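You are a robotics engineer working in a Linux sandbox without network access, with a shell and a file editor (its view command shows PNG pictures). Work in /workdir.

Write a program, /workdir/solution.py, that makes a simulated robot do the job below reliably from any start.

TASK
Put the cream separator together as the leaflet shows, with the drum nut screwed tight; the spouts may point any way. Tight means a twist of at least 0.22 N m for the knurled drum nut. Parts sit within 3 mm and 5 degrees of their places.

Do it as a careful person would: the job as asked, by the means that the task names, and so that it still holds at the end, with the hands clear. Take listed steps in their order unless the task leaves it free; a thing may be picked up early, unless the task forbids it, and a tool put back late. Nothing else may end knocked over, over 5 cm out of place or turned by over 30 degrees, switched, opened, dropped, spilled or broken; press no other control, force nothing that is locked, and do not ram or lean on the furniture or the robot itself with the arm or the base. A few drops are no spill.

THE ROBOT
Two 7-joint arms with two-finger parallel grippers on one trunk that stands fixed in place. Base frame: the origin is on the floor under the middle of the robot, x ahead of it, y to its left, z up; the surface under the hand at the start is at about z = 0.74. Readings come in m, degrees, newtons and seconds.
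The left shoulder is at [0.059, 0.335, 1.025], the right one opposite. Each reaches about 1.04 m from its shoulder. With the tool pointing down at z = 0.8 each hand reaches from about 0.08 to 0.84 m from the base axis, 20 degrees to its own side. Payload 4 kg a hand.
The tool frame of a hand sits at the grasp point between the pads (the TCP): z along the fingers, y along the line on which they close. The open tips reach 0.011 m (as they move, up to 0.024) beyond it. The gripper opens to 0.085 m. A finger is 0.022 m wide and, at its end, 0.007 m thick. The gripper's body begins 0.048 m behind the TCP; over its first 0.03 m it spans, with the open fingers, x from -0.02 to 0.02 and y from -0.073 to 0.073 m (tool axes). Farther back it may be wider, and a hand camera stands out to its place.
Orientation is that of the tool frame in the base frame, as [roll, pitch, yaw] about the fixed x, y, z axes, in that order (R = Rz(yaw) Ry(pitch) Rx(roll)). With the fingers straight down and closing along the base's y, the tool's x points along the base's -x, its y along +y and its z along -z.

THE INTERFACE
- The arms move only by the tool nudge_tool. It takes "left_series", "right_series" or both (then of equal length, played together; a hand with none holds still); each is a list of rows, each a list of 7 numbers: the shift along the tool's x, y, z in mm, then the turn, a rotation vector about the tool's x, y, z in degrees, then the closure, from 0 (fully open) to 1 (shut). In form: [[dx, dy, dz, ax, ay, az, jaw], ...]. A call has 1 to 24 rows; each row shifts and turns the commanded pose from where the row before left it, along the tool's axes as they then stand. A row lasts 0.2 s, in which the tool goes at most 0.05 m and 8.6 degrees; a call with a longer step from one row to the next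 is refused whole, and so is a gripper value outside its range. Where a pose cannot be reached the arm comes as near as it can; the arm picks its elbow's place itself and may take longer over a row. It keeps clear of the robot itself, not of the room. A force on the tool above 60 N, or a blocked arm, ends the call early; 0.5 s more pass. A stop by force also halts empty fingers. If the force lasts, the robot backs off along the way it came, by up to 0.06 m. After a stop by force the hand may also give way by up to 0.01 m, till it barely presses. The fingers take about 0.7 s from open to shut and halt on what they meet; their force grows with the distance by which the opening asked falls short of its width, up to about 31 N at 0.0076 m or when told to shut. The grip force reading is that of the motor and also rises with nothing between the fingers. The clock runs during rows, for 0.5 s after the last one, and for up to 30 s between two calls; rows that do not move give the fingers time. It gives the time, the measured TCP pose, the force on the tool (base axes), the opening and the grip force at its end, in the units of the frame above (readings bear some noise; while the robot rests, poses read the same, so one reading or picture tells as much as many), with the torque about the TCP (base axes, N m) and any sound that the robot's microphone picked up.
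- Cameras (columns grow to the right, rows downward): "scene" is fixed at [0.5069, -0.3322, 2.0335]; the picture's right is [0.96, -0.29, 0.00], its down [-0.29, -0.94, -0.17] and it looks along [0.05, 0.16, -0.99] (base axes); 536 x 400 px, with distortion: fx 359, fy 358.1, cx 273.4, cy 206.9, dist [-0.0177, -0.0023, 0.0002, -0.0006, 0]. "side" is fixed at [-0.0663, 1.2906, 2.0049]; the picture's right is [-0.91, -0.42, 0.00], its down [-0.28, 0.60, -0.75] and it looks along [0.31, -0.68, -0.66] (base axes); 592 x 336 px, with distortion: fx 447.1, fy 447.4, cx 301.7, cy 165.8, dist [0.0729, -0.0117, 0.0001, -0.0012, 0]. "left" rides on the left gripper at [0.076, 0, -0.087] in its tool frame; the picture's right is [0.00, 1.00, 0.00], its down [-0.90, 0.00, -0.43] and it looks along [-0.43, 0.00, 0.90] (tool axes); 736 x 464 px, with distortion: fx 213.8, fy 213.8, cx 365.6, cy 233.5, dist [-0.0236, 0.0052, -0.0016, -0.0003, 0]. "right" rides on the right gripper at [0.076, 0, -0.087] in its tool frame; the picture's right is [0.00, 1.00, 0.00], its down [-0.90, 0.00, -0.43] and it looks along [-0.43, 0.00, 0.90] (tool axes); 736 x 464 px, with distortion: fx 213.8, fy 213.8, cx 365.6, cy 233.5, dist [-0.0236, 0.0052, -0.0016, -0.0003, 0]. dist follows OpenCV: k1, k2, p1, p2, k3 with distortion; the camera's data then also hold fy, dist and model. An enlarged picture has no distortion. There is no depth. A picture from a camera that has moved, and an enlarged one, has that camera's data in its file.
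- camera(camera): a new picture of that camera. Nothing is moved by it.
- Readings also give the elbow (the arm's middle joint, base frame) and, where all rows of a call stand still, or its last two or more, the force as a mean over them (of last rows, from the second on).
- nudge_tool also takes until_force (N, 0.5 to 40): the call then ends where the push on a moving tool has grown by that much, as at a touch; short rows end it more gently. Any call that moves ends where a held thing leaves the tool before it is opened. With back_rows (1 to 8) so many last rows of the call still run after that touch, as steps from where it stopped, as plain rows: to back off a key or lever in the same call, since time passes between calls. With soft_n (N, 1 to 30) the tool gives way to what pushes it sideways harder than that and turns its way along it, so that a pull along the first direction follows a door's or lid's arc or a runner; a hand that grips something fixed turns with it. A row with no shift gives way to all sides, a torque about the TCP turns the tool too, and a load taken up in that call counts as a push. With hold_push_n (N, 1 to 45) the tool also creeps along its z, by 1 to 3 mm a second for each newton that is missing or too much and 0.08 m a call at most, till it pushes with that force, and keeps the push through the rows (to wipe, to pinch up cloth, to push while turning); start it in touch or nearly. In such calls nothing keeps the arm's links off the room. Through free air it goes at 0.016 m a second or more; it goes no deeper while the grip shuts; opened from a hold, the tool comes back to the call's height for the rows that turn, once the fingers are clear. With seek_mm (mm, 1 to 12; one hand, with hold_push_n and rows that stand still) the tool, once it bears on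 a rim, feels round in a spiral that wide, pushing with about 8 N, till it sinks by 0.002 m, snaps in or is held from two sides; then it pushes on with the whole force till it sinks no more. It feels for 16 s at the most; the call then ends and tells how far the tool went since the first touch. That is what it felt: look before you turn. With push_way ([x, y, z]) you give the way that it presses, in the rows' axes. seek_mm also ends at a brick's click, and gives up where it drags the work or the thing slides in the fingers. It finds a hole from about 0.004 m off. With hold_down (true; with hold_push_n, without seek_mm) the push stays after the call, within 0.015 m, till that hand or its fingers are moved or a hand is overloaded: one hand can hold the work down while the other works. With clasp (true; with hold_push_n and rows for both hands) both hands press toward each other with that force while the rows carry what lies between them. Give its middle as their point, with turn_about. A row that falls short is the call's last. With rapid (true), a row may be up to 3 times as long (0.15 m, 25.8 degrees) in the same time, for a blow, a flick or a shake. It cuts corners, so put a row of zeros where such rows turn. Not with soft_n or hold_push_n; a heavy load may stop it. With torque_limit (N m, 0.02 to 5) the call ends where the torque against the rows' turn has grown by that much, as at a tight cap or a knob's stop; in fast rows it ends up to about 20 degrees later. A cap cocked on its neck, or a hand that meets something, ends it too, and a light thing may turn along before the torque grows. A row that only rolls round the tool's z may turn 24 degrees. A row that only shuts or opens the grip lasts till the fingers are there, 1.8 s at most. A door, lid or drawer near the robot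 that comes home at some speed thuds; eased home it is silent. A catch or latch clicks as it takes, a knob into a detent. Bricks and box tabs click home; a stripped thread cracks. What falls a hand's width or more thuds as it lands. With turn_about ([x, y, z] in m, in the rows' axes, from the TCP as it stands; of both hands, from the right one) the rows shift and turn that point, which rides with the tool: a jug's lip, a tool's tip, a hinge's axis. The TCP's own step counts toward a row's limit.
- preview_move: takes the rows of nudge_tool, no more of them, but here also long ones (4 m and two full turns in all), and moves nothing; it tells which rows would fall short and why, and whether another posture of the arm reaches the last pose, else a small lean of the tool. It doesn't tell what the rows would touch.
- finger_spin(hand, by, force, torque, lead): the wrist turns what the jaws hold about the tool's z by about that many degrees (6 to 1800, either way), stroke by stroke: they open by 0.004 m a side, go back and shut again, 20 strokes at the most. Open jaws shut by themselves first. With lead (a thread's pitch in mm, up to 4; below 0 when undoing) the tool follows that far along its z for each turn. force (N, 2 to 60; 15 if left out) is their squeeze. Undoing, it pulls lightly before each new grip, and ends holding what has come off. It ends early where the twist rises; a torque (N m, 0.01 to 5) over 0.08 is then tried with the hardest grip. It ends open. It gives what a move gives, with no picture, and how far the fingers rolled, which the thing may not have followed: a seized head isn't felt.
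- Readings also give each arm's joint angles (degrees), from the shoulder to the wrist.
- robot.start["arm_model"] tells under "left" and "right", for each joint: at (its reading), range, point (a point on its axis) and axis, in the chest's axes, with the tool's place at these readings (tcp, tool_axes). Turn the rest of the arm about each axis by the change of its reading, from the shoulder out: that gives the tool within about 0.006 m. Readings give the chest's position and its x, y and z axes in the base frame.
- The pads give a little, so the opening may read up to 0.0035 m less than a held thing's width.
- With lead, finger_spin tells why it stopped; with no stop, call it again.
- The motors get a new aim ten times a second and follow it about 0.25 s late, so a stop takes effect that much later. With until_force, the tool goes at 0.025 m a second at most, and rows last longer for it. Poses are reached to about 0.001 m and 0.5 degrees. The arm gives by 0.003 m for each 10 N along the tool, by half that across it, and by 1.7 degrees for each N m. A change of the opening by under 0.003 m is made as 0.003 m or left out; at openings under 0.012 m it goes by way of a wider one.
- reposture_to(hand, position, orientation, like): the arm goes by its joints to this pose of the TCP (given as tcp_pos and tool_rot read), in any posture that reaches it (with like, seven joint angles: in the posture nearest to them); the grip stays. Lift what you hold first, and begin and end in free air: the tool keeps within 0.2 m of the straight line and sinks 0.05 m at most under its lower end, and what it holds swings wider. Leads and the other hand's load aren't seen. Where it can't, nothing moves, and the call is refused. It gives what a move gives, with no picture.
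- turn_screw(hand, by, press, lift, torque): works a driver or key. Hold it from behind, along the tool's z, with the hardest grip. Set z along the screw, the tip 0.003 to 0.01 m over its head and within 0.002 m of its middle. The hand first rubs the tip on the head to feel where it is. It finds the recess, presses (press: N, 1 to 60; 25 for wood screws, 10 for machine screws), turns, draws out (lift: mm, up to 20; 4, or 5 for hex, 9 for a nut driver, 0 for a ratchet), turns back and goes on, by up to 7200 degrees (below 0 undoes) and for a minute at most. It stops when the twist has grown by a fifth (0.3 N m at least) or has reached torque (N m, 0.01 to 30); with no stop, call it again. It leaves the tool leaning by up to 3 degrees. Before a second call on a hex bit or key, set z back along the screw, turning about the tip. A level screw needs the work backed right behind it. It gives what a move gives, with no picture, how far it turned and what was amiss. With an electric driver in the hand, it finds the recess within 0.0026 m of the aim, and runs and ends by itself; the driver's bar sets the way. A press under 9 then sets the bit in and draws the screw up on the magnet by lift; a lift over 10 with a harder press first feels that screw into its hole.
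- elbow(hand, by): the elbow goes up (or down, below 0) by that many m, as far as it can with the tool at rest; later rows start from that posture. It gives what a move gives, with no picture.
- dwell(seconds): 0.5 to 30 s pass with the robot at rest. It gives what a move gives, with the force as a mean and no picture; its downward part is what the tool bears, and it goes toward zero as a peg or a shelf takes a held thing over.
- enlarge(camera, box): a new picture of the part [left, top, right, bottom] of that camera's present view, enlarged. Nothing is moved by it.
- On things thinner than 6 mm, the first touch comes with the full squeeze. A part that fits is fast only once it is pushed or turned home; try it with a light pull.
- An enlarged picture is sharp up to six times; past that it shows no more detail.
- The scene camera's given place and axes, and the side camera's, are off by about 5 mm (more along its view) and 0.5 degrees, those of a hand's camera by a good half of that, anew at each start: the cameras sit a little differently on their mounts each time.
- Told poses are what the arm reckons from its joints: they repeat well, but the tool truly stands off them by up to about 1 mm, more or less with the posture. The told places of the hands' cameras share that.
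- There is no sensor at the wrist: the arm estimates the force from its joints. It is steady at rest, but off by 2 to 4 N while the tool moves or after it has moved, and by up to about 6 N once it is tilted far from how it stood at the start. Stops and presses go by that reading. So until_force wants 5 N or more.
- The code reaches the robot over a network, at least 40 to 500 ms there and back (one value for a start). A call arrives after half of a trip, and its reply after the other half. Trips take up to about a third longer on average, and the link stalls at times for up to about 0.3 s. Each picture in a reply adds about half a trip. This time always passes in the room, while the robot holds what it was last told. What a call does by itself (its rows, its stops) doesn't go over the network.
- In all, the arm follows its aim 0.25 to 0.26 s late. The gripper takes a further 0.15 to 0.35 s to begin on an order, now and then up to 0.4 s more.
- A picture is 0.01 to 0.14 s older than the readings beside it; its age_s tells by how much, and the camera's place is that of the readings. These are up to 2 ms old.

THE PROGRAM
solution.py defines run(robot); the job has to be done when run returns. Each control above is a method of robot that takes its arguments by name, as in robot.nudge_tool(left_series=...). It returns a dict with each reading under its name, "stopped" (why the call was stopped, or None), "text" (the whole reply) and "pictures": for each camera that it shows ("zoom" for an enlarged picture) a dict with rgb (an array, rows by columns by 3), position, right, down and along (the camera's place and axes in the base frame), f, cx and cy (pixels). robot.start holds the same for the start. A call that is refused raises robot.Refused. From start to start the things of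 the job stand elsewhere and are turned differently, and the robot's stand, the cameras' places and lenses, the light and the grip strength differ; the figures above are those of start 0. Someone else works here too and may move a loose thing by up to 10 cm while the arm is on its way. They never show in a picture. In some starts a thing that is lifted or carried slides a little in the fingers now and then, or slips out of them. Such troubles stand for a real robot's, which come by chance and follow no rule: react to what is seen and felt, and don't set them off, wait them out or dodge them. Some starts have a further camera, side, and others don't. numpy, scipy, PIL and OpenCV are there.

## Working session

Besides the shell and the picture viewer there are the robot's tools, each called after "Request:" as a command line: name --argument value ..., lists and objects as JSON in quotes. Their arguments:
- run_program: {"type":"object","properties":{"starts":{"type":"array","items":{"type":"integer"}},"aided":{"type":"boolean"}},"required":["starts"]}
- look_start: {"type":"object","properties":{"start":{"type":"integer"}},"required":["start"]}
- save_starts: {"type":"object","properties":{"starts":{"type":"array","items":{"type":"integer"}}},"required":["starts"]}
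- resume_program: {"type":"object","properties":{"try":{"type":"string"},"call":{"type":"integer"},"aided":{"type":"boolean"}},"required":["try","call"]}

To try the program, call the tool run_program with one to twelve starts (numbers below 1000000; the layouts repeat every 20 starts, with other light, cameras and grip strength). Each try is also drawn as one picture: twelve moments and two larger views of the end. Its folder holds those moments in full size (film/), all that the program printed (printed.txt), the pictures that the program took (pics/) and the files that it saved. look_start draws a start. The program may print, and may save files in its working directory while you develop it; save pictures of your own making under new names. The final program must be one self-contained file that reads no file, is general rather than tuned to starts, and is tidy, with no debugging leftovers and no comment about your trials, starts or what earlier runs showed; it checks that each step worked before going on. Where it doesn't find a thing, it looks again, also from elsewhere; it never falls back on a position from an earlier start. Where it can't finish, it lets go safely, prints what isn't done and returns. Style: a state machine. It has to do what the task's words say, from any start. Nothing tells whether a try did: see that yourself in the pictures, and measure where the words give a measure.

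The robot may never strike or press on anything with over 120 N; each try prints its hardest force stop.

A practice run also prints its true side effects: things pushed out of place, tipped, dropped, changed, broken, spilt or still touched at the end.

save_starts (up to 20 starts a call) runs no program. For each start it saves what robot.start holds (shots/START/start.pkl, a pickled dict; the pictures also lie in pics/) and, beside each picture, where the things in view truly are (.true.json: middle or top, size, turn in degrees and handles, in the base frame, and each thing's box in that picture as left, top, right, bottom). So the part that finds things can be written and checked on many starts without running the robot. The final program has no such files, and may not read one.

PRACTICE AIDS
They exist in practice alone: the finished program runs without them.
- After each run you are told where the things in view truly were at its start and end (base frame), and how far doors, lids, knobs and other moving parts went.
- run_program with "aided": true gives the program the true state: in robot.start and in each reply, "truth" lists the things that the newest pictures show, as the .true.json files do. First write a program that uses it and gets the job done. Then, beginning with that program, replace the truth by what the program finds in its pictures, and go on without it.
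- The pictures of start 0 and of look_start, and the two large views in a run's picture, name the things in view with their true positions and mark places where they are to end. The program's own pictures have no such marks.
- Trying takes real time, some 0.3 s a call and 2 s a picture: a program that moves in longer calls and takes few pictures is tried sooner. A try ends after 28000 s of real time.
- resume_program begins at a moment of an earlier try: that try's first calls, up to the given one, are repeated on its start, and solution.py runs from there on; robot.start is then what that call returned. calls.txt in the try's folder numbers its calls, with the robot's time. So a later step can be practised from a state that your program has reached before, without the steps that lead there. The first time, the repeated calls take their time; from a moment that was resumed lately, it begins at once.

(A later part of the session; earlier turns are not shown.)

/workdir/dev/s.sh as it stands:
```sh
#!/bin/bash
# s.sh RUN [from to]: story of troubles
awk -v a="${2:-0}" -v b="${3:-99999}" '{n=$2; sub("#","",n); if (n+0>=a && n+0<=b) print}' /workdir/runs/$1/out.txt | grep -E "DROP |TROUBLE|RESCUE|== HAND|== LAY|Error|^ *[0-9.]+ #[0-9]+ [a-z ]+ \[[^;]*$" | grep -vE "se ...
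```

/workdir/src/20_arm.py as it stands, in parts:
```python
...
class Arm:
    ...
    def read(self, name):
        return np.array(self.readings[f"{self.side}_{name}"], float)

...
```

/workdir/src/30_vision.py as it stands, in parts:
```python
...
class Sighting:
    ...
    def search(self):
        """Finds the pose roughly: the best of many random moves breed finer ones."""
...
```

```bash
cd /workdir && grep -h "CHECK" runs/070_*/out.txt | head -20; cat dev/ed.py; cat dev/hooks.py | head -120
```

```text
 117.1 #44 == CHECK 1 
 142.2 #58 == CHECK 2 
 171.2 #74 == CHECK 3 
 196.5 #90 == CHECK 4 
 223.0 #105 == CHECK 5 
 250.5 #120 == CHECK 6 
 276.0 #135 == CHECK 7 
 307.5 #152 == CHECK 8 
 336.4 #168 == CHECK 9 
 364.4 #183 == CHECK 10 
 389.2 #197 == CHECK 11 
 463.9 #229 == CHECK 12 
 713.8 #346 == CHECK 13 
 738.5 #360 == CHECK 14 
 788.0 #388 == CHECK 15 
 810.7 #405 == CHECK 16 
 837.4 #419 == CHECK 17 
 888.8 #451 == CHECK 18 
 934.1 #469 == CHECK 19 
 140.7 #54 == CHECK 1 
s=path=None
def edit(p):
    global s,path
    if path: save()
    path='/workdir/'+p; s=open(path).read()
def sub(a,b,new):
    global s
    i=s.index(a); j=s.index(b,i) if b else len(s); s=s[:i]+new+s[j:]
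def rep(a,b):
    global s
    assert a in s,a
    s=s.replace(a,b)
def save(): open(path,'w').write(s)


# ======== development hooks ========
import pickle, time, traceback, base64
np.set_printoptions(precision=2, suppress=True, linewidth=200)
_F = open("out.txt", "w"); _J = {}; _LOG = []; _N = [0]
def note(*a):
    j = _J.get("job")
    print("%6.1f #%d" % (j.readings["t"] if j else 0, _J.get("calls", 0)), *a, file=_F); _F.flush()
_print = print
class _Spy:
    def __init__(s, r): s.r = r; s.start = r.start; s.Refused = r.Refused
    def __getattr__(s, n):
        f = getattr(s.r, n)
        def g(**k):
            try: out = f(**k)
            except s.r.Refused as e:
                note("   REFUSED", n, e); raise
            _J["calls"] = _J.get("calls", 0) + 1
            if n not in ("enlarge", "camera", "dwell"):
                h = k.get("hand") or ("left" if "left_series" in k else "right")
                rows = k.get(h + "_series", [])
                snd = [l for l in out["text"].split("\n") if "sound" in l.lower() or "heard" in l.lower()]
                print("%6.1f #%d     . %s %s n=%d %s p=%s f=%s tq=%s w=%.1f j=%s %s %s" % (out["t"], _J["calls"], n, h[0], len(rows), {a: b for a, b in k.items() if "series" not in a and a not in ("hand", "position", "orientation")} or "",
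                      np.array(out[h + "_tcp_pos"]) * 1000, np.array(out[h + "_wrist_force"]), np.array(out[h + "_torque"]), out[h + "_grip_width"] * 1000,
                      np.round(out[h + "_joint angles"]).astype(int), out["stopped"] or "", snd or ""), file=_F)
                if n in ("finger_spin",): print(out["text"][-500:], file=_F)
            return out
        return g
def _pack(t): return (t.shape.name, t.place.copy(), t.axes.copy())
_SH = {s.name: s for s in [*ORDER, STAND, PEG, LEAFLET]}
_SH["rack"] = PEG
def _unpack(p): return Thing(_SH[p[0]], p[1], p[2])
_look = Arm.look
def _look2(self, points=None):
    v = _look(self, points); _N[0] += 1; v.number = _J["calls"]; _J["view"] = v; v.drawn = None
    _LOG.append(dict(call=v.number, side=self.side, told=(v.told_place, v.told_axes, v.focal, v.centre), mount=self.mount.copy(), tool=(self.place, self.axes, self.width), seen=[]))
    v.log = _LOG[-1]
    return v
Arm.look = _look2
_init = Sighting.__init__
def _init2(self, view, things, others, doubt, pivot=None, frame=np.eye(3)):
    _init(self, view, things, others, doubt, pivot, frame)
    if _J.get("state") in ("SURVEY", "SEARCH") or "fingers" in [t.shape.name for t in things] or _J.get("quiet"): return
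    view.log["seen"].append(dict(state=_J.get("state"), before=[_pack(t) for t in things], after=[_pack(t) for t in self.things], others=[_pack(t) for t in others if t.shape.name in _SH], support=self.support, doubt=doubt, pivot=pivot, frame=frame))
    note("   see", things[-1].shape.name, len(things), "sup %.2f n %d" % (self.support, self.count), self.total * [1e3, 1e3, 1e3, 1, 1, 1])
Sighting.__init__ = _init2
def _snap(j):
    return dict(stack=[_pack(t) for t in j.stack], loose=[_pack(t) for t in j.loose], fixed=[_pack(t) for t in j.fixed], walls=j.walls, calls=_J.get("calls", 0),
                arms=[(a.mount, a.wood, a.opening, a.load and _pack(a.load)) for a in j.arms], part=j.part and _pack(j.part), part_index=j.loose.index(j.part) if j.part in j.loose else None,
                move=j.move and (j.arms.index(j.move.arm), _pack(j.move.load), j.move.put, j.move.spot and _pack(j.move.spot), j.move.grip.__dict__, j.move.onward and (_pack(j.move.onward.load), j.move.onward.grip.__dict__)), lost=(j.lost_at, j.stack_lost, j.setbacks),
                start={k: j.robot.start[k] for k in ("arm_model", "chest position")}, lens=[{k: a.lens[k] for k in ("f", "cx", "cy")} for a in j.arms])
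_SNAPS = []
def _wrap(name):
    f = getattr(Job, name.lower())
    def g(self):
        _J["state"] = name; _SNAPS.append((name, _snap(self)))
        extra = ""
        if name == "TAKE":
            m = self.move; m.take = holding(self.part, m.load)[1]
            extra = "%s at %s tilt %.0f %s cost %.2f lean %.0f take %.0f w%.0f h%.0f " % (self.part.shape.name, self.part.place * 1000, self.part.tilt, m.arm.side, m.cost, np.degrees(np.arcsin(m.take[2, 0])), wrap(tool_heading(m.take)), m.grip.width * 1e3, m.grip.height * 1e3) + ("put %.0f" % wrap(tool_heading(m.put)) if m.put is not None else "RESCUE") + (" spot %s" % (m.spot.place * 1000) if m.spot else "")
        if name in ("LAY", "HAND_OVER"):
            m = self.move; extra = "%s cost %.1f spot %s tool z %s" % (m.arm.side, m.cost, m.spot.place * 1000, holding(m.spot, m.load)[1][:, 2])
        note("==", name, len(self.stack), extra)
        if name == "RECOVER":
            note("TROUBLE", self.setbacks, self.trouble); _J.setdefault("troubles", []).append("#%d %s" % (_J["calls"], self.trouble.replace("arm did not get where it was sent: stopped in", "")[:70]))
        if STOP and STOP(self, name): return State.END
        t = time.process_time(); out = f(self)
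        if name in ("SURVEY", "SEARCH"):
            note("missing", [s.name for s in self.missing()], "cpu %.1f" % (time.process_time() - t))
            note("; ".join("%s %s%s" % (t.shape.name, np.round(t.place * 1000).astype(int), " t%.0f" % t.tilt if t.tilt > 0.1 else "") for t in (self.things() if name == "SURVEY" else self.loose[-1:]) if t.shape is not PEG))
        elif time.process_time() - t > 4: note("cpu %.0f" % (time.process_time() - t))
        return out
    setattr(Job, name.lower(), g)
STOP = None; RESUME = None
#EXTRA
for _s in State:
    if _s is not State.END: _wrap(_s.name)
def run(robot):
    state = State.SURVEY
    if RESUME:
        name, d = pickle.loads(base64.b64decode(RESUME)); state = State[name]; _J["calls"] = d["calls"]
        start = dict(robot.start); start.update(d["start"])
        if "left_tcp_pos" not in start: start.update(robot.dwell(seconds=0.5)); _J["calls"] += 1
        start["pictures"] = {h: dict(l, rgb=np.zeros((464, 736, 3), np.uint8)) for h, l in zip(HANDS, d["lens"])}
        spy = _Spy(robot); spy.start = start; j = Job(spy)
        j.stack, j.loose, j.fixed = ([_unpack(p) for p in d[k]] for k in ("stack", "loose", "fixed")); j.walls = d["walls"]
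        for a, (m, w, o, l) in zip(j.arms, d["arms"]): a.mount, a.wood, a.opening, a.load = m, w, o, l and _unpack(l)
        j.part = j.loose[d["part_index"]] if d["part_index"] is not None else d["part"] and _unpack(d["part"])
        if d["move"] and len(d["move"]) > 4:
            m = d["move"]; g = Grip(1, 1, 1, 1); g.__dict__.update(m[4])
            j.move = Move(0, j.arms[m[0]], g if m[2] is None else GRIPS[_SH[m[1][0]]], _unpack(m[1]), m[2], m[3] and _unpack(m[3]))
            if len(m) > 5 and m[5]:
                g = Grip(1, 1, 1, 1); g.__dict__.update(m[5][1]); j.move.onward = Move(0, j.arms[1 - m[0]], g, _unpack(m[5][0]))
        if "lost" in d: j.lost_at, j.stack_lost, j.setbacks = d["lost"]
        elif name == "SEARCH": j.lost_at = np.array([*j.move.arm.place[:2], TABLE])
        pegs = [t for t in j.fixed if t.shape is PEG]; j.fixed = [t for t in j.fixed if t not in pegs] + drying_board(pegs)
    else:
        j = Job(_Spy(robot))
    _J["job"] = j
    try: j.run(state)
    except Exception: note(traceback.format_exc()); _print("CRASH")
    pickle.dump(dict(views=_LOG, snaps=_SNAPS), open("log.pkl", "wb"))
    _print("stack", len(j.stack), _J.get("troubles", ""))
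```

```bash
cd /workdir && cat > dev/t80.py <<'E'
import sys,glob,re,numpy as np,collections
D=collections.defaultdict(list)
for b in sys.argv[1:]:
  for f in sorted(glob.glob(f'runs/{b}_*/out.txt')):
    L=open(f).read().split('\n'); st=None; last=None
    for l in L:
        m=re.search(r'== (\w+)',l)
        if m:
            if st=='CHECK' and last: D[last[0]].append((last[1],last[2],m.group(1),f,last[3]))
            st=m.group(1); last=None
        m=re.search(r'#(\d+)\s+see (.+?) (\d+) sup ([\d.]+) n (\d+) \[(.*)\]',l)
        if m and st=='CHECK': last=(m.group(2),np.array(m.group(6).split(),float),(float(m.group(4)),int(m.group(5))),m.group(1))
for k,v in D.items():
    ok=[x for x in v if x[2]=='CHOOSE']; z=np.array([x[0][2] for x in ok]); r=np.array([np.hypot(*x[0][:2]) for x in ok]); s=np.array([x[1][0] for x in ok]); n=np.array([x[1][1] for x in ok])
    t=np.array([np.hypot(*x[0][3:5]) for x in ok])
    print(k,len(ok),'z mean %.2f sd %.2f min %.2f max %.2f'%(z.mean(),z.std(),z.min(),z.max()),'r max %.2f'%r.max(),'tilt max %.1f'%t.max(),'sup min %.2f'%s.min(),'n min/med',n.min(),np.median(n))
    for x in v:
        if x[2]!='CHOOSE': print('    FAIL',x[3][5:17],x[4],x[0],x[1])
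E
python3 dev/t80.py 050 053 056 070; ls runs | sed 's/_.*//' | uniq -c | awk '$1>=8'
```

```text
drum base 48 z mean 0.38 sd 0.31 min -0.13 max 1.38 r max 0.92 tilt max 1.3 sup min 0.91 n min/med 99 115.0
distributor 48 z mean -0.16 sd 0.49 min -1.23 max 0.78 r max 1.21 tilt max 1.1 sup min 0.75 n min/med 79 94.5
cone disc 384 z mean 0.41 sd 0.34 min -0.62 max 1.65 r max 1.30 tilt max 1.0 sup min 0.72 n min/med 67 81.0
parting cone 48 z mean 0.39 sd 0.39 min -0.79 max 1.02 r max 2.41 tilt max 5.2 sup min 0.78 n min/med 75 88.5
drum hood 48 z mean -0.19 sd 0.50 min -1.88 max 0.68 r max 1.48 tilt max 1.3 sup min 0.76 n min/med 49 67.0
    FAIL 070_start198 217 [-0.7  -0.06 -2.68  0.34 -0.51  0.  ] (0.83, 48)
    FAIL 070_start198 360 [-0.76 -0.66 -2.61 -1.06  0.39  0.  ] (0.86, 49)
drum nut 47 z mean 0.13 sd 0.57 min -1.08 max 0.95 r max 1.10 tilt max 1.3 sup min 0.75 n min/med 46 52.0
skim spout 47 z mean -0.07 sd 0.35 min -0.97 max 0.68 r max 1.98 tilt max 0.6 sup min 0.85 n min/med 165 184.0
cream spout 47 z mean 0.04 sd 0.22 min -0.41 max 0.59 r max 1.02 tilt max 0.7 sup min 0.87 n min/med 131 143.0
float chamber 47 z mean 0.03 sd 0.26 min -0.40 max 1.02 r max 1.74 tilt max 0.6 sup min 0.85 n min/med 159 180.0
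float 47 z mean 1.28 sd 0.25 min 0.80 max 1.76 r max 1.10 tilt max 1.1 sup min 0.89 n min/med 62 69.0
bowl 47 z mean 0.54 sd 0.32 min -0.36 max 0.99 r max 1.79 tilt max 0.9 sup min 0.81 n min/med 119 133.0
tap 45 z mean -0.07 sd 0.55 min -1.73 max 1.33 r max 2.62 tilt max 2.1 sup min 0.73 n min/med 99 116.0
     10 019
      9 020
     12 023
     12 033
     10 034
     10 039
     12 040
     12 044
     12 049
     12 050
     12 053
     12 056
     12 059
     12 070
```

```bash
cd /workdir && sed -n 1,420p src/50_job.py
```

```text
# ---------------------------------------------------------------- the job

# Camera place, heading and lean of each view of the table.
SURVEY = {
    "left": [(0.5, 0.25, 1.21, 0, 0), (0.62, 0.2, 1.21, 0, 25), (0.5, 0.22, 1.08, -70, 5),
             (0.46, 0.28, 1.08, 60, 5)],
    "right": [(0.5, -0.52, 1.21, 0, 0), (0.62, -0.52, 1.21, 0, 25), (0.62, -0.15, 1.21, 0, 25),
              (0.5, -0.15, 1.21, 0, 0), (0.52, -0.2, 1.12, 75, 5), (0.52, -0.3, 1.12, -60, 5)],
}
PITCH = 2 * MM
TIGHT, TWIST_NOISE = 0.25, 0.1  # N m
PATIENCE = 14


class State(Enum):
    SURVEY = auto()
    CHOOSE = auto()
    TAKE = auto()
    DRAG = auto()
    LIFT = auto()
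    CARRY = auto()
    FIT = auto()
    SCREW = auto()
    CHECK = auto()
    RECOVER = auto()
    SEARCH = auto()
    SET_DOWN = auto()
    HAND_OVER = auto()
    LAY = auto()
    FINISH = auto()
    END = auto()


def camera_pose(x, y, z, heading, lean):
    axes = attitude(heading, lean)
    return np.array([x, y, z]) - axes @ CAMERA_PLACE, axes


def surroundings(things, margin=0.008):
    """Points round the visible edges of things, for a picture that takes them all in."""
    points = np.vstack([thing.to_base(thing.shape.probe) for thing in things])
    return np.vstack([points + offset for offset in margin * level(np.arange(0.0, 360.0, 90.0))])


class Job:
    """The state machine: each state is a method that returns the next state."""

    def __init__(self, robot):
        self.robot, self.readings = robot, dict(robot.start)
        self.arms = [Arm(robot, self.readings, side) for side in HANDS]
        self.stack, self.loose, self.fixed = [], [], []
        self.walls = FIELD[1, 0], FIELD[0, 1]
        self.part = self.move = None
        self.tried, self.dismissed = [], []
        self.lost_at, self.stack_lost = MIDDLE, False
        self.highest, self.setbacks, self.trouble = 0, 0, "too many tries"

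    def run(self, state=State.SURVEY):
        while state is not State.END:
            try:
                state = getattr(self, state.name.lower())()
            except (Trouble, self.robot.Refused) as trouble:
                self.setbacks, self.trouble, state = self.setbacks + 1, str(trouble), State.RECOVER
            if self.setbacks > PATIENCE and state is not State.END:
                state = State.FINISH

    # ---- what is known of the table

    def things(self, without=()):
        return [t for t in (*self.stack, *self.loose, *self.fixed) if t not in without]

    def terrain(self, without=(), hand=None):
        return Terrain(self.things(without), self.walls, hand)

    def other(self, arm):
        return self.arms[arm is self.arms[0]]

    def near(self, thing, without=()):
        """The things that may hide a part of this one."""
        return [t for t in self.things([thing, *without]) if apart(t, thing) < 0.22 and len(t.shape.circles)]

    def seat(self, shape=None):
        """Where the foot of a part, or of the next, belongs: on the axis of the part that guides it."""
        shape, height = STEPS[ORDER.index(shape) if shape else len(self.stack)]
        guide = self.stack[-1]
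        if shape in CONES:
            guide = self.stack[ORDER.index(DISTRIBUTOR)]
        elif shape in (HOOD, NUT):
            guide = self.stack[ORDER.index(DRUM_BASE)]
        elif shape is SKIM_SPOUT:
            guide = self.stack[0]
        elif shape is BOWL:
            guide = self.stack[ORDER.index(CHAMBER)]
        place = np.array([*guide.place[:2], TABLE + height * MM])
        if shape in (CREAM_SPOUT, CHAMBER, BOWL):
            # The play of these joints is used to keep their offsets from adding up.
            back = (self.stack[0].place - place) * [1, 1, 0]
            place += unit(back) * min(np.linalg.norm(back), 0.8 * MM)
        return place

    def stack_top(self):
        return max(thing.place[2] + thing.shape.height for thing in self.stack)

    def shift_stack(self, shift):
        for thing in self.stack:
            thing.place[:2] += shift[:2]

    def correct_stack(self, seen):
        """Moves the separator toward where it is seen; the less of it shows, the less that is trusted."""
        self.shift_stack(np.clip(seen.count / 50 - 0.8, 0, 1) * (seen.thing.place - self.stack[0].place))

    def missing(self):
        """The shapes of which not all are known."""
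        known = [thing.shape for thing in self.things()] + [arm.load.shape for arm in self.arms if arm.load]
        return [shape for shape in dict.fromkeys(ORDER) if known.count(shape) < ORDER.count(shape)]

    def rim(self):
        """The highest wide part of the separator."""
        return max(self.stack, key=lambda thing: (thing.shape.radius > 0.06, thing.place[2]))

    def forget(self, thing):
        self.lost_at = thing.middle
        self.loose = [other for other in self.loose if other is not thing]

    # ---- moving

    def rest_pose(self, arm):
        """Out of the other arm's way, with the upper arm leaning forward so that it does not flip."""
        return np.array([0.42, 0.52 * arm.outward, 1.11]), attitude(30 * arm.outward, 0)

    def follow_route(self, arm, place, axes, step=0.045):
        """Takes the tool over a pose by a clear way; it ends as low as is clear of everything."""
        other = self.other(arm)
        terrain = self.terrain(hand=posed(other.body(other.load), other.place, other.axes))
        way = (arm, terrain, (arm.place, arm.axes), (place, axes), arm.load)
        waypoints = route(*way) or route(*way, margin=6)
        if waypoints is None:
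            raise Trouble(f"the {arm.side} arm has no clear way")
        stopped = arm.move(*waypoints, step=step)
        if not stopped and abs(arm.swivel()) > 35:
            arm.call("elbow", hand=arm.side, by=0.2)
        if not stopped and not arm.is_at(*waypoints[-1], 0.004, 2):
            stopped = arm.move(waypoints[-1], step=step)
        if stopped or not arm.is_at(*waypoints[-1], 0.006, 3):
            raise Trouble(f"the {arm.side} arm did not get where it was sent: {stopped or 'it fell short'}")

    def parked(self, arm):
        return arm.is_at(*self.rest_pose(arm), 0.05, 30)

    def park(self, arm):
        if not self.parked(arm):
            self.follow_route(arm, *self.rest_pose(arm))
        if arm.flipped:
            arm.repose(*self.rest_pose(arm))

    def travel(self, arm, place, axes, step=0.045):
        """Follows a route, after the other hand has made room."""
        self.park(self.other(arm))
        if arm.flipped:
            self.park(arm)
        self.follow_route(arm, place, axes, step)

    def feel_down(self, arm, place, axes, force=8.0, slow=0.012, way=UP):
        """Lines the tool up over a pose and lowers it there; tells whether a touch ended that."""
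        height = (arm.place[2] - place[2]) / way[2]
        lined = (place + max(height - 0.002, 0) * way, axes)
        close = (place + np.clip(height - 0.002, 0, slow) * way, axes)
        poses = [*line((arm.place, arm.axes), lined, 0.003, 1.0), *line(lined, close, 0.02),
                 *line(close, (place, axes), 0.002)]
        return arm.play(arm.rows(poses), until_force=force) is not None

    def rise(self, arm, height, step=0.02):
        way = UP if arm.load or not self.move else self.move.grip.way(arm.axes)
        stopped = arm.move((arm.place + height * way, arm.axes), step=step)
        if stopped:
            raise Trouble(f"the {arm.side} hand was stopped as it rose: {stopped}")

    # ---- states

    def survey(self):
        """Looks the table over, finds all things, and learns how the hand cameras sit."""
        left, right = self.arms
        right.repose(*self.rest_pose(right))
        left.repose(*camera_pose(*SURVEY["left"][0]))
        plans = []
        for arm in self.arms:
            for pose in SURVEY[arm.side]:
                self.travel(arm, *camera_pose(*pose))
                plans.append(Plan(arm.look()))
            arm.wood = wood_tint([plan for plan in plans if plan.view.arm is arm])
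        shapes = [shape for shape in dict.fromkeys([*ORDER, STAND]) if shape is not TAP]
        groups = sort_out([seen for plan in plans for shape in shapes for seen in sight_round_things(
            plan, shape, [PEG_SHELF if shape in CONES else 0.0])])
        for arm in self.arms:
            calibrate(arm, groups)
        groups += sort_out([seen for plan in plans for seen in sight_taps(plan.view)])
        for group in groups:
            self.enter(group)
        self.fixed += drying_board([thing for thing in self.loose if thing.shape in CONES])
        leaflet = next(filter(None, (sight_leaflet(plan.view) for plan in plans[1:])), None)
        if leaflet:
            self.fixed.append(leaflet)
        cloud = np.vstack([thing.to_base(thing.shape.probe) for thing in self.things()])
        self.walls = (cloud[:, 0].max() + 0.02, cloud[:, 1].min() - 0.05)
        return State.SEARCH if self.missing() else State.CHOOSE

    def enter(self, group):
        """Notes the thing of a group of sightings."""
        seen, shape = group[0], group[0].thing.shape
        thing = seen.thing
        if shape is not TAP:
            start = Thing(shape, [*thing.place[:2], seen.height])
            thing = Sighting(seen.view, [start], [], spread(4, 4)).thing
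        if shape in (SKIM_SPOUT, CREAM_SPOUT):
            thing = max((with_nozzle_found(s.view, s.thing) for s in group), key=lambda pair: pair[1])[0]
            thing.place = np.array([*thing.place[:2], seen.height])
        {MOTOR: self.stack, STAND: self.fixed}.get(shape, self.loose).append(thing)

    def choose(self):
        """Picks the next part, and the hand and the grip for it."""
        if len(self.stack) == len(STEPS):
            return State.FINISH
        if not self.stack:
            return State.SEARCH
        shape = ORDER[len(self.stack)]
        if shape is BOWL and TAP not in self.missing():
            # A tap that the seated bowl would put out of reach is moved beforehand.
            self.part = next(thing for thing in self.loose if thing.shape is TAP)
            self.move = self.best_move(self.part) or self.best_drag(self.part)
            if self.move and self.move.spot:
                return State.DRAG if self.move.grip is FINGERTIPS else State.TAKE
        parts = [thing for thing in self.loose if thing.shape is shape]
        if not parts:
            return State.SEARCH
        for part in sorted(parts, key=lambda part: (bool(self.peg_at(part)), apart(part, self.stack[0]))):
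            self.part, self.move = part, self.best_move(part) or self.best_rescue(part) or self.best_drag(part)
            if self.move:
                return State.DRAG if self.move.grip is FINGERTIPS else State.TAKE
        if shape is TAP and self.uncover(self.part):
            return State.TAKE
        self.forget(self.part)
        self.dismissed.append(self.part)
        raise Trouble(f"no hand can bring the {shape.name} to its place")

    def uncover(self, tap):
        """Plans to take the bowl off again, if that lets a hand get at the tap; tells whether it does."""
        bowl = self.stack.pop()
        self.move = (self.best_move(tap) or self.best_drag(tap)) and self.best_rescue(bowl)
        (self.loose if self.move else self.stack).append(bowl)
        self.part = bowl if self.move else tap
        return bool(self.move)

    def peg_at(self, thing):
        return next((peg for peg in self.fixed if peg.shape is PEG and apart(peg, thing) < 0.012), None)

    def terrain_round(self, part):
        """The terrain for taking a part, in which only its nozzle is in the way."""
        nozzle = [Thing(NOZZLES[part.shape], part.place, part.axes)] if part.shape in NOZZLES else []
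        return Terrain([*self.things([part]), *nozzle], self.walls)

    def preferred(self, moves, part):
        """Moves in the order of their costs, to which a change of hands and a grip that has failed add."""
        moves = cheapest(moves)
        for move in moves:
            axes = holding(part, move.load)[1]
            failures = sum(arm is move.arm and np.linalg.norm(turn_vector(axes.T @ failed)) < 12
                           for arm, failed in self.tried)
            move.cost += 0.4 * self.parked(move.arm) + 1.5 * failures
        return cheapest(moves)

    def best_move(self, part):
        """The least awkward move of a part to its seat for which the arm also finds its way."""
        now = self.terrain_round(part)
        if part.shape is TAP:
            others = [thing for thing in self.things([part]) if thing.shape is not BOWL]
            then, goal = Terrain([*others, Thing(BOWL, self.seat(BOWL))], self.walls), self.seat(TAP)
            moves = list(tap_moves(self.arms, part, goal, (now, then)))
        else:
            then, goal = self.terrain([part]), self.seat()
            moves = [move for arm in self.arms
                     for move in seating_moves(arm, part, goal, (now, then), self.stack_top(), self.loose)]
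        for move in self.preferred(moves, part)[:8]:
            load, (place, axes) = move.load, holding(part, move.load)
            end = holding(move.spot, load) if move.spot else (goal - move.put @ load.place, move.put)
            if route(move.arm, now if move.spot else then, (place + 0.012 * UP, axes), end, load):
                return move
        return None

    def stands(self, part):
        """Where a part can be left upright and then be taken in the usual way."""
        shape, terrain, spots = part.shape, self.terrain([part]), []
        taps = [thing for thing in self.loose if shape is BOWL and thing.shape is TAP]
        for place in sorted(free_places(shape, terrain), key=lambda place: np.linalg.norm(place - MIDDLE)):
            spot = Thing(shape, place)
            if (len(spots) < 8 and all(apart(spot, other) > 0.07 for _, other in spots)
                    and all(apart(spot, tap) > 0.25 for tap in taps)):
                moves = cheapest(move for arm in self.arms for move in seating_moves(
                    arm, spot, self.seat(shape), (terrain, terrain), self.stack_top()))
                if moves or shape is DISC:
                    spots.append((moves[0].cost if moves else 2 * HANDOVER, spot))
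        if shape is DISC:
            # A disc can be gripped by its rim only on a peg.
            taken = [self.peg_at(thing) for thing in self.loose if thing is not part]
            spots += [(0.0, Thing(DISC, peg.place + PEG_SHELF * UP))
                      for peg in self.fixed if peg.shape is PEG and peg not in taken]
        return Stands(spots, terrain)

    def best_ending(self, arm, grip, load, start, stands):
        """The best move that leaves a load standing, or passes it to the other hand for that."""
        moves, taker = [stands.move(arm, grip, load)], self.other(arm)
        if moves[0].cost > HANDOVER:
            moves += handovers(arm, taker, grip, load, stands)
        for move in cheapest(moves)[:8]:
            end = holding(move.spot, load)
            if move.onward:
                place, axes = holding(move.spot, move.onward.load)
                terrain = self.terrain([self.part], posed(arm.body(load), *end))
                ready = place - RETREAT * axes[:, 2], axes
                if not route(taker, terrain, self.rest_pose(taker), ready, None):
                    continue
            if route(arm, stands.terrain, start, end, load):
                return move
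        return None

    def best_rescue(self, part):
        """The best way to pick up a part that has to be stood upright, or else laid elsewhere, first."""
        if part.shape is TAP:
            return None
        terrain, stands = self.terrain_round(part), self.stands(part)
        moves = [move for arm in self.arms for move in pick_ups(arm, part, terrain)]
        moves = self.preferred(moves, part)[:30]
        for move in moves:
            move.cost += min(stands.move(move.arm, move.grip, move.load).cost, HANDOVER)
        for move in cheapest(moves)[:10]:
            place, axes = holding(part, move.load)
            if self.best_ending(move.arm, move.grip, move.load, (place + 0.012 * UP, axes), stands):
                return move
        return next(iter(moves), None)

    def best_drag(self, part):
        """The best way to get a small fallen part out of a corner in which no hand can grip it."""
        if part.lowest > TABLE + 4 * MM or part.shape.radius > 0.03:
            return None
        moves = [move for arm in self.arms for move in drags(arm, part, self.terrain([part]))]
        for move in self.preferred(moves, part)[:8]:
            if route(move.arm, self.terrain(), (move.arm.place, move.arm.axes), holding(part, move.load), None):
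                return move
        return None

    def drag(self):
        """Draws the part into the open under the fingertips; there it has to be found anew."""
        arm, part = self.move.arm, self.part
        arm.opening = FINGERTIPS.opening
        place, axes = holding(part, self.move.load)
        self.travel(arm, place + 0.03 * UP, axes)
        self.tried.append((arm, axes))
        self.forget(part)
        if self.feel_down(arm, place - 0.007 * UP, axes, 6.0, 0.014) and arm.place[2] < place[2] + 0.007:
            pressed = arm.place - 2 * MM * UP
            arm.move((pressed, axes), (pressed + self.move.spot.place - part.place, axes), step=0.005,
                     until_force=22.0)
        self.setbacks += 1
        self.rise(arm, 0.035)
        return State.SEARCH

    def see_part(self, arm, doubt):
        """Measures the part where it rests, to within `doubt` mm."""
        part, view = self.part, arm.look(surroundings([self.part]))
        seen = sight_resting(view, part, self.near(part), doubt)
        if doubt < 3 and seen.shown < 25:
            # From so close it is hidden, and the measurement from higher up stands.
            return
        seen.thing.place[2] = part.place[2]
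        if part.shape is not TAP and seen.support < (0.85 if part.tilt > 0.1 else 0.6):
            askew = Sighting(view, [part], self.near(part), doubt * spread(0.8, 0.8, 0.8, 2, 2),
                             part.middle, part.axes)
            seen = askew if askew.support > seen.support + 0.15 * (part.tilt <= 0.1) else seen
        if seen.support < 0.55 or seen.count * seen.support < 14:
            self.forget(part)
            if part.tilt > 4:
                self.dismissed.append(part)
            raise Trouble(f"the {part.shape.name} is not where it was")
        thing, axis = right_way_round(view, seen.thing, self.near(part)), part.axes[:, 2]
        part.place, part.axes = thing.place, thing.axes
        if part.shape is not TAP and part.axes[:, 2] @ axis < np.cos(np.radians(9)):
            raise Trouble(f"the {part.shape.name} lies otherwise than it seemed to")

    def take(self):
        """Goes to the part, measures it on the way down, and grips it."""
        arm, part, load, grip = self.move.arm, self.part, self.move.load, self.move.grip
        arm.opening = grip.opening
        place, axes = holding(part, load)
        self.travel(arm, place + 0.03 * UP, axes)
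        self.see_part(arm, 4)
        self.tried.append((arm, axes))
        for height in (0.0,) if self.move.put is not None else (0.015, 0.0):
            place, axes = holding(part, load)
            way = grip.way(axes)
            if self.feel_down(arm, place + height * way, axes, slow=0.015 if grip.SLANT else 0.0, way=way):
                raise Trouble(f"the fingers met something on their way to the {part.shape.name}")
            self.see_part(arm, 2)
        place, axes = holding(part, load)
        if abs((place - arm.place) @ axes[:, 1]) > 0.7 * MM or not arm.is_at(place, axes, 1.5 * MM, 2):
            arm.move((place, axes))
        load = part.seen_from(arm.place, arm.axes)
        arm.grip(grip.closed)
        if not grip.fits(arm.width):
            raise Trouble(f"the grip on the {part.shape.name} reads {arm.width:.4f} m")
        arm.load = grip.settled(load)
        self.loose.remove(part)
        return State.LIFT

    def lift(self):
        """Lifts the part off what it rests on, and sends it on its way."""
        move, arm, shape = self.move, self.move.arm, self.part.shape
        threaded = apart(arm.held, self.stack[0]) < 0.01
        if shape is NUT and threaded and arm.held.tilt < 4 and self.gap(arm) < 0.009:
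            return State.SCREW
        self.rise(arm, max(0.012, threaded * (GRIPS[shape].entry + 0.012 - self.gap(arm))), step=0.004)
        if not move.grip.fits(arm.width):
```

```bash
cd /workdir && sed -n 420,553p src/50_job.py; echo ......; sed -n 612,696p src/50_job.py
```

```text
        if not move.grip.fits(arm.width):
            raise Trouble(f"the {shape.name} did not come up with the hand")
        if arm.held.lowest < TABLE + 0.05:
            self.draw_out(arm)
        if move.put is not None:
            return State.CARRY
        return State.LAY if shape is TAP else State.SET_DOWN

    def draw_out(self, arm):
        """Takes a load the shortest way from under a nozzle or the bowl, if it is there."""
        shifts = (np.arange(0, 0.08, 0.01)[:, None, None] * level(HEADINGS[::6])).reshape(-1, 3)
        terrain = self.terrain()
        over = terrain.lack(arm.held.to_base(arm.load.shape.probe) + shifts[:, None], 6, 0) > 0.045
        free = ~over & (terrain.lack(posed(arm.body(arm.load), arm.place + shifts, arm.axes), 2, 0) < 0)
        if over[0] and free.any():
            arm.move((arm.place + shifts[free.argmax()], arm.axes), step=0.005, until_force=8.0)

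    def seated_pose(self, arm, axes):
        """The tool's pose, turned about as `axes`, at which the load stands upright on its seat."""
        axes = swing(axes @ arm.load.axes[:, 2], UP) @ axes
        return self.seat() - axes @ arm.load.place, axes

    def carry(self):
        """Brings the part over the separator."""
        arm = self.move.arm
        place, axes = self.seated_pose(arm, self.move.put)
        if self.part.shape in (CHAMBER, BOWL):
            # Over their seats these parts hide the separator, so that is measured from beside them.
            aside = np.array([*self.seat()[:2], place[2]])
            if arm.ease(aside + 0.03 * UP, axes) > 0:
                self.travel(arm, aside, axes, step=0.03)
                self.measure(arm, 1.5)
                self.see_stack(arm, arm.look(self.rim_points()), 0.8)
                place, axes = self.seated_pose(arm, self.move.put)
        self.travel(arm, place, axes, step=0.03)
        return State.FIT

    def set_down(self):
        """Measures how a part hangs in the fingers, and decides how it is stood upright."""
        arm = self.move.arm
        self.rise(arm, 0.02, step=0.01)
        self.check_load(arm, arm.look(surroundings([arm.held], 0.01)), 1.5)
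        move = self.best_ending(arm, self.move.grip, arm.load, (arm.place, arm.axes), self.stands(self.part))
        if not move:
            self.put_away(arm)
            raise Trouble(f"the {self.part.shape.name} cannot be stood upright from this grip")
        self.move = move
        return State.HAND_OVER if move.onward else State.LAY

    def hand_over(self):
        """Holds the part out, and lets the other hand take it."""
        giver, onward = self.move.arm, self.move.onward
        taker, name = onward.arm, self.part.shape.name
        self.travel(giver, *holding(self.move.spot, giver.load), step=0.03)
        part, taker.opening = giver.held, onward.grip.opening
        fingers = Thing(Shape("fingers", boxes=np.vstack(hand_boxes(giver.width)[:2]) / MM),
                        giver.place, giver.axes)
        place, axes = holding(part, onward.load)
        self.follow_route(taker, place - RETREAT * axes[:, 2], axes)
        try:
            for back, doubt in ((0.03, 4), (0.0, 2), (0.0, 1)):
                seen = Sighting(taker.look(surroundings([part], 0.012)), [part], [fingers],
                                doubt * spread(1, 1, 1, 1, 1), part.middle, part.axes)
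                if seen.support < 0.5 or not self.move.grip.fits(giver.width):
                    raise Trouble(f"the {name} is not seen in the {giver.side} hand")
                part = seen.thing
                place, axes = holding(part, onward.load)
                if taker.move((place - back * axes[:, 2], axes), step=0.01, until_force=8.0):
                    raise Trouble(f"the {taker.side} hand met something on its way to the {name}")
            taker.grip(onward.grip.closed)
            if not onward.grip.fits(taker.width):
                raise Trouble(f"the {taker.side} hand's grip on the {name} reads {taker.width:.4f} m")
            giver.load, taker.load = None, part.seen_from(taker.place, taker.axes)
            giver.opening, self.move = self.move.grip.opening, onward
        finally:
            free = giver if taker.load else taker
            free.grip(giver.opening if taker.load else onward.grip.opening)
            free.move((free.place - RETREAT * free.axes[:, 2], free.axes), step=0.01)
        return State.SET_DOWN

    def lay(self):
        """Lays the part down on its spot."""
        arm, grip, spot = self.move.arm, self.move.grip, self.move.spot
        peg, (place, axes) = self.peg_at(spot), holding(spot, arm.load)
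        self.travel(arm, place + 0.07 * bool(peg) * UP, axes, step=0.03)
        view = arm.look(surroundings([arm.held, spot]))
        self.check_load(arm, view, 1)
        if peg:
            seen = sight_resting(view, peg, [arm.held], 1.5)
            if seen.support > 0.55:
                spot.place[:2] = seen.thing.place[:2]
        place, axes = holding(spot, arm.load)
        self.feel_down(arm, place + (self.least_rise(arm, place, axes) - 1.5 * MM) * UP, axes)
        arm.let_go(grip.opening)
        self.loose.append(spot)
        self.setbacks, self.tried = self.setbacks + 1, []
        self.rise(arm, 0.035)
        return State.CHOOSE

    def put_away(self, arm):
        """Lowers a load as it hangs onto the nearest bare part of the table, and lets it go."""
        held, terrain = arm.held, self.terrain()
        shifts = [(place - held.middle) * [1, 1, 0] - (held.lowest - TABLE) * UP
                  for place in free_places(held.shape, terrain)]
        shifts = [shift for shift in shifts if arm.ease(arm.place + shift, arm.axes) > 0]
        place = arm.place + min(shifts, key=np.linalg.norm, default=(TABLE - held.lowest) * UP)
        with suppress(Trouble):
            self.travel(arm, place, arm.axes, step=0.03)
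        self.feel_down(arm, np.array([*arm.place[:2], place[2] - MM]), arm.axes)
        self.lost_at = arm.held.middle
        arm.let_go(self.move.grip.opening)
        self.rise(arm, 0.035)

    def least_rise(self, arm, place, axes):
        """How far over a pose the load has to be let go, for the hand to stay clear."""
        grip = self.move.grip
        _, rises = burden(arm, self.terrain(), place[None], axes[None], (grip.width + 4 * MM, grip.loose), 0)
        return min(rises[0], grip.drop)

    def see_load(self, arm, view, doubt):
        """Measures the load in the fingers; tells whether it is there."""
        pads = arm.place + (tip_reach(arm.width) - 0.008) * arm.axes[:, 2]
        tries = []
        for wider in (1, 2, 4):
            slack = wider * doubt * spread(2, 1 / wider, 2, 2, 3, 2)
            tries.append(Sighting(view, [arm.held], self.stack, slack, pads, arm.axes))
            if tries[-1].support > 0.75:
                break
        seen = max(tries, key=merit)
        if seen.support < 0.55 or not self.move.grip.fits(arm.width):
            return False
        arm.load = seen.thing.seen_from(arm.place, arm.axes)
        return True

......
    def work_in(self, arm, rise):
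        """Turns a part that rests too high to and fro under a light push, till it sinks."""
        grip = self.move.grip
        self.measure(arm, 0.7)
        if self.gap(arm) < rise + grip.doubt:
            return
        if self.gap(arm) > rise + 0.011:
            raise Trouble(f"the {self.part.shape.name} does not go onto its seat")
        start, steps = arm.place[2], max(grip.sweep // 7, 1)
        push = min(self.gap(arm) - rise, 0.005)
        arm.move((arm.place - 0.005 * UP, arm.axes), step=0.002)
        for angle in [7.5] * steps + [-7.5] * 2 * steps + [7.5] * steps:
            if start - arm.place[2] > 0.75 * push:
                break
            rotation, centre = turn(angle * UP), self.seat()
            end = centre + rotation @ (arm.place - centre), rotation @ arm.axes
            arm.play(arm.rows(line((arm.place, arm.axes), end, angle=2.6)))
        arm.move((arm.place + 0.004 * UP, arm.axes), step=0.002)
        self.feel_down(arm, arm.place - (self.gap(arm) + 0.008) * UP, arm.axes, 10.0, 0.02)
        self.measure(arm, 0.7)
        if self.gap(arm) > rise + grip.doubt + 0.5 * MM:
            raise Trouble(f"the {self.part.shape.name} sticks {self.gap(arm) / MM:.0f} mm over its seat")

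    def screw(self):
        """Runs the nut down stroke by stroke, and tightens it."""
        arm, grip = self.move.arm, self.move.grip
        load, nut, self.lost_at = arm.load, arm.held, self.seat()
        upright, nut.axes = self.seated_pose(arm, arm.axes)[1], np.eye(3)
        arm.load, seat = None, self.seat()[2]

        def poses(angles, heights):
            axes = turn(angles[:, None] * UP) @ upright
            feet = self.seat() + np.maximum(heights - seat, 0)[..., None] * UP
            return feet - axes @ load.place, axes

        def turn_to(end, pitch=0.0, push=0.0, **options):
            start = wrap(tool_heading(arm.axes) - tool_heading(upright))
            angles = np.linspace(start, end, int(abs(end - start) / 7.8) + 2)[1:]
            heights = nut.place[2] - push + pitch * (angles - start) / 360
            stopped = arm.play(arm.rows(zip(*poses(angles, heights))), **options)
            nut.place[2] += pitch * (wrap(tool_heading(arm.axes) - tool_heading(upright)) - start) / 360
            nut.place[2] = max(nut.place[2], seat)
            return stopped

        angles = np.arange(-90.0, 91.0, 5.0)
        barred = angles[np.isinf(burden(arm, self.terrain(), *poses(angles, np.array(seat)),
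                                        (grip.loose,) * 2, 0.02, 0.002)[0])]
        last = min(barred[barred < 0].max(initial=-95) + 10, -30)
        first = last + max((barred[barred > 0].min(initial=95) - 10 - last) // 30 * 30, 60)
        stopped, idle = turn_to(last, PITCH, MM, torque_limit=0.3), [0.0]
        for _ in range(int(3600 / (first - last))):
            arm.grip(grip.loose)
            seen = Sighting(arm.look(surroundings([nut], 0.012)), [nut], self.stack, spread(1, 1, 1.5))
            if seen.support < 0.5 or apart(seen.thing, self.stack[ORDER.index(DRUM_BASE)]) > 0.003:
                raise Trouble("the drum nut is not on the spindle")
            stalled = seen.thing.place[2] - nut.place[2] > 0.25 * MM or nut.place[2] <= seat
            nut.place = seen.thing.place
            turn_to(first)
            idle.append(arm.read("torque")[2])
            arm.grip(grip.closed)
            if not grip.fits(arm.width):
                raise Trouble(f"the grip on the drum nut reads {arm.width:.4f} m")
            if (stopped or stalled) and nut.place[2] < seat + 1.2 * MM and self.tighten(arm, np.mean(idle)):
                self.part = Thing(NUT, self.seat())
                arm.grip(grip.loose)
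                return State.CHECK
            stopped = turn_to(last, PITCH, MM * (nut.place[2] > seat + 0.01), torque_limit=0.3)
        self.loose.append(nut)
        raise Trouble("the drum nut does not come tight")

    def tighten(self, arm, idle):
        """Turns the nut on in small steps; tells whether it has taken a twist that makes it tight."""
        centre, twists, widths = self.seat(), [], []
        turns = turn(np.arange(-2.0, -44.0, -2.0)[:, None] * UP)
        for row in arm.rows(zip(centre + turns @ (arm.place - centre), turns @ arm.axes)):
            arm.play([row])
            twists.insert(0, arm.read("torque")[2] - idle)
            widths.append(arm.width)
            counts = np.arange(1, len(twists) + 1)
            if (np.cumsum(twists) / counts - 2.5 * TWIST_NOISE / np.sqrt(counts) > TIGHT)[1:].any():
                return True
        # Pads that were prised apart by the knurl have given all the twist that they can.
        prised = (widths - np.minimum.accumulate(widths)).max() > MM
        return prised and np.convolve(twists, np.ones(3) / 3, "valid").max() > TIGHT + TWIST_NOISE / 2
```

```bash
cd /workdir && sed -n 754,900p src/50_job.py; awk 'length>111{print FILENAME": "FNR": "$0}' src/*.py; bash dev/s.sh 070_start198 | head -60
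```

```text
                    self.shift_stack(seen.thing.place - rim.place)
                    self.stack_lost = False
        for shape in self.missing():
            if shape is TAP:
                board = Terrain([thing for thing in self.fixed if thing.shape is PEG], self.walls)
                for group in sort_out(sight_taps(view, self.stack))[:1]:
                    self.loose.append(raised_onto(group[0].thing, board))
            else:
                for group in sort_out(sight_anyhow(view, shape, self.things(), self.terrain()), 1)[:2]:
                    if shape in self.missing() and group[0].support > 0.57:
                        self.examine(view, group[0].thing)

    def examine(self, first, guess):
        """Looks closely, from another side, at what a first view seemed to show, and notes it."""
        side = tool_heading(first.told_axes.T @ CAMERA_AXES)
        view = self.look_at(guess.middle, side - np.copysign(70, wrap(side)), 0.19 + guess.shape.radius,
                            surroundings([guess], 0.045))
        best = (0.0, None)
        for seen in sight_anyhow(view, guess.shape, self.things(), self.terrain())[:8] if view else ():
            thing = seen.thing
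            again = Sighting(first, [thing], self.near(thing), spread(1.5, 1.5, 1.5))
            if seen.support + again.support > 1.25 and again.weakest > 0.4 and all(
                    np.linalg.norm(thing.place - other.place) > 0.01 for other in self.dismissed):
                best = max(best, (merit(seen) + merit(again), thing), key=lambda pair: pair[0])
        if best[1]:
            thing = right_way_round(view, best[1], self.near(best[1]))
            if thing.shape in NOZZLES:
                thing = max((with_nozzle_found(v, thing) for v in (first, view)), key=lambda pair: pair[1])[0]
            (self.stack if thing.shape is MOTOR else self.loose).append(thing)

    def search(self):
        """Looks for what is missing: round the place where it was lost, then all over the table."""
        far = 0.31 + max((shape.radius for shape in self.missing()), default=MOTOR.radius)
        lookouts = [(np.array([x, y, TABLE]), far)
                    for x in (0.3, 0.52, 0.74) for y in np.arange(-0.58, 0.4, 0.22)]
        lookouts += [(motor.to_base(MOTOR.height * UP), far - 0.12) for motor in self.stack[:1] * 3]
        lookouts.sort(key=lambda lookout: np.linalg.norm((lookout[0] - self.lost_at)[:2]))
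        for number, (target, distance) in enumerate([(self.lost_at, far)] * 2 + lookouts):
            view = self.look_at(target, (0, 70, -70)[(number + self.setbacks // 2) % 3], distance)
            if view:
                self.review(view)
            if not (self.missing() or self.stack_lost):
                break
        else:
            self.setbacks, self.dismissed = self.setbacks + 2, []
        if self.stack_lost or not self.stack:
            raise Trouble("the separator is not to be found")
        if any(arm.load for arm in self.arms):
            return State.LIFT
        if ORDER[len(self.stack)] not in [thing.shape for thing in self.loose]:
            raise Trouble(f"the {ORDER[len(self.stack)].name} is not to be found")
        return State.CHOOSE

    def recover(self):
        """Gets the hand clear after a trouble, and decides where the job is taken up again."""
        if self.move:
            arm, shape = self.move.arm, self.part.shape
            if arm.load and not self.see_load(arm, arm.look(surroundings([arm.held], 0.02)), 1.5):
                held, arm.load = arm.held, None
                self.lost_at = np.array([*held.place[:2], TABLE])
                if apart(held, self.stack[0]) < 0.03 and shape is ORDER[len(self.stack)]:
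                    # It may well have fallen onto its seat.
                    self.part = Thing(shape, self.seat(), held.axes if shape in NOZZLES else None)
                    arm.grip(self.move.grip.loose)
                    return State.CHECK
            if not arm.load:
                arm.grip(max(arm.opening, self.move.grip.loose))
            elif self.setbacks % 4 == 3 and shape is not TAP:
                # This grip keeps failing, so the part is set down and taken anew.
                self.move.put = None
            with suppress(Trouble):
                self.rise(arm, 0.03, step=0.01)
        if self.stack_lost or self.missing() and not any(arm.load for arm in self.arms):
            return State.SEARCH
        return State.LIFT if any(arm.load for arm in self.arms) else State.CHOOSE

    def finish(self):
        """Lets go of what is still held, takes the hands away, and tells what is not done."""
        for arm in self.arms:
            with suppress(Trouble, self.robot.Refused):
                if arm.load:
                    self.put_away(arm)
        for arm in self.arms:
            with suppress(Trouble, self.robot.Refused):
                self.park(arm)
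        if len(self.stack) < len(STEPS):
            names = dict.fromkeys(shape.name for shape in ORDER[len(self.stack):])
            print(f"Not put together: {', '.join(names)}. Last trouble: {self.trouble}.")
        return State.END


def run(robot):
    Job(robot).run()
src/40_plan.py: 287:         cost = np.max([burden(arm, terrain, places + shift, axes, (0.0, 0.0), 0.06)[0] for shift in ways[best]],
src/50_job.py: 346:             if route(move.arm, self.terrain(), (move.arm.place, move.arm.axes), holding(part, move.load), None):
#217 TROUBLE 1 the drum hood is not seen on its seat
#276 TROUBLE 4 the drum hood is not to be found
#333 TROUBLE 7 the drum hood is not to be found
#345 drum hood [768 -138 840] t0
#360 TROUBLE 8 the drum hood is not seen on its seat
#374 drum hood [768 -138 840] t0
#646 == TAKE 18 tap at [557 -170 752] tilt 93 right cost 4 lean -0 take 46 w8 h88 RESCUE spot [644 -221 752]
#654 == LAY 18 right cost 4 spot [644 -221 752] 
#671 TROUBLE 2 the right arm has no clear way
```

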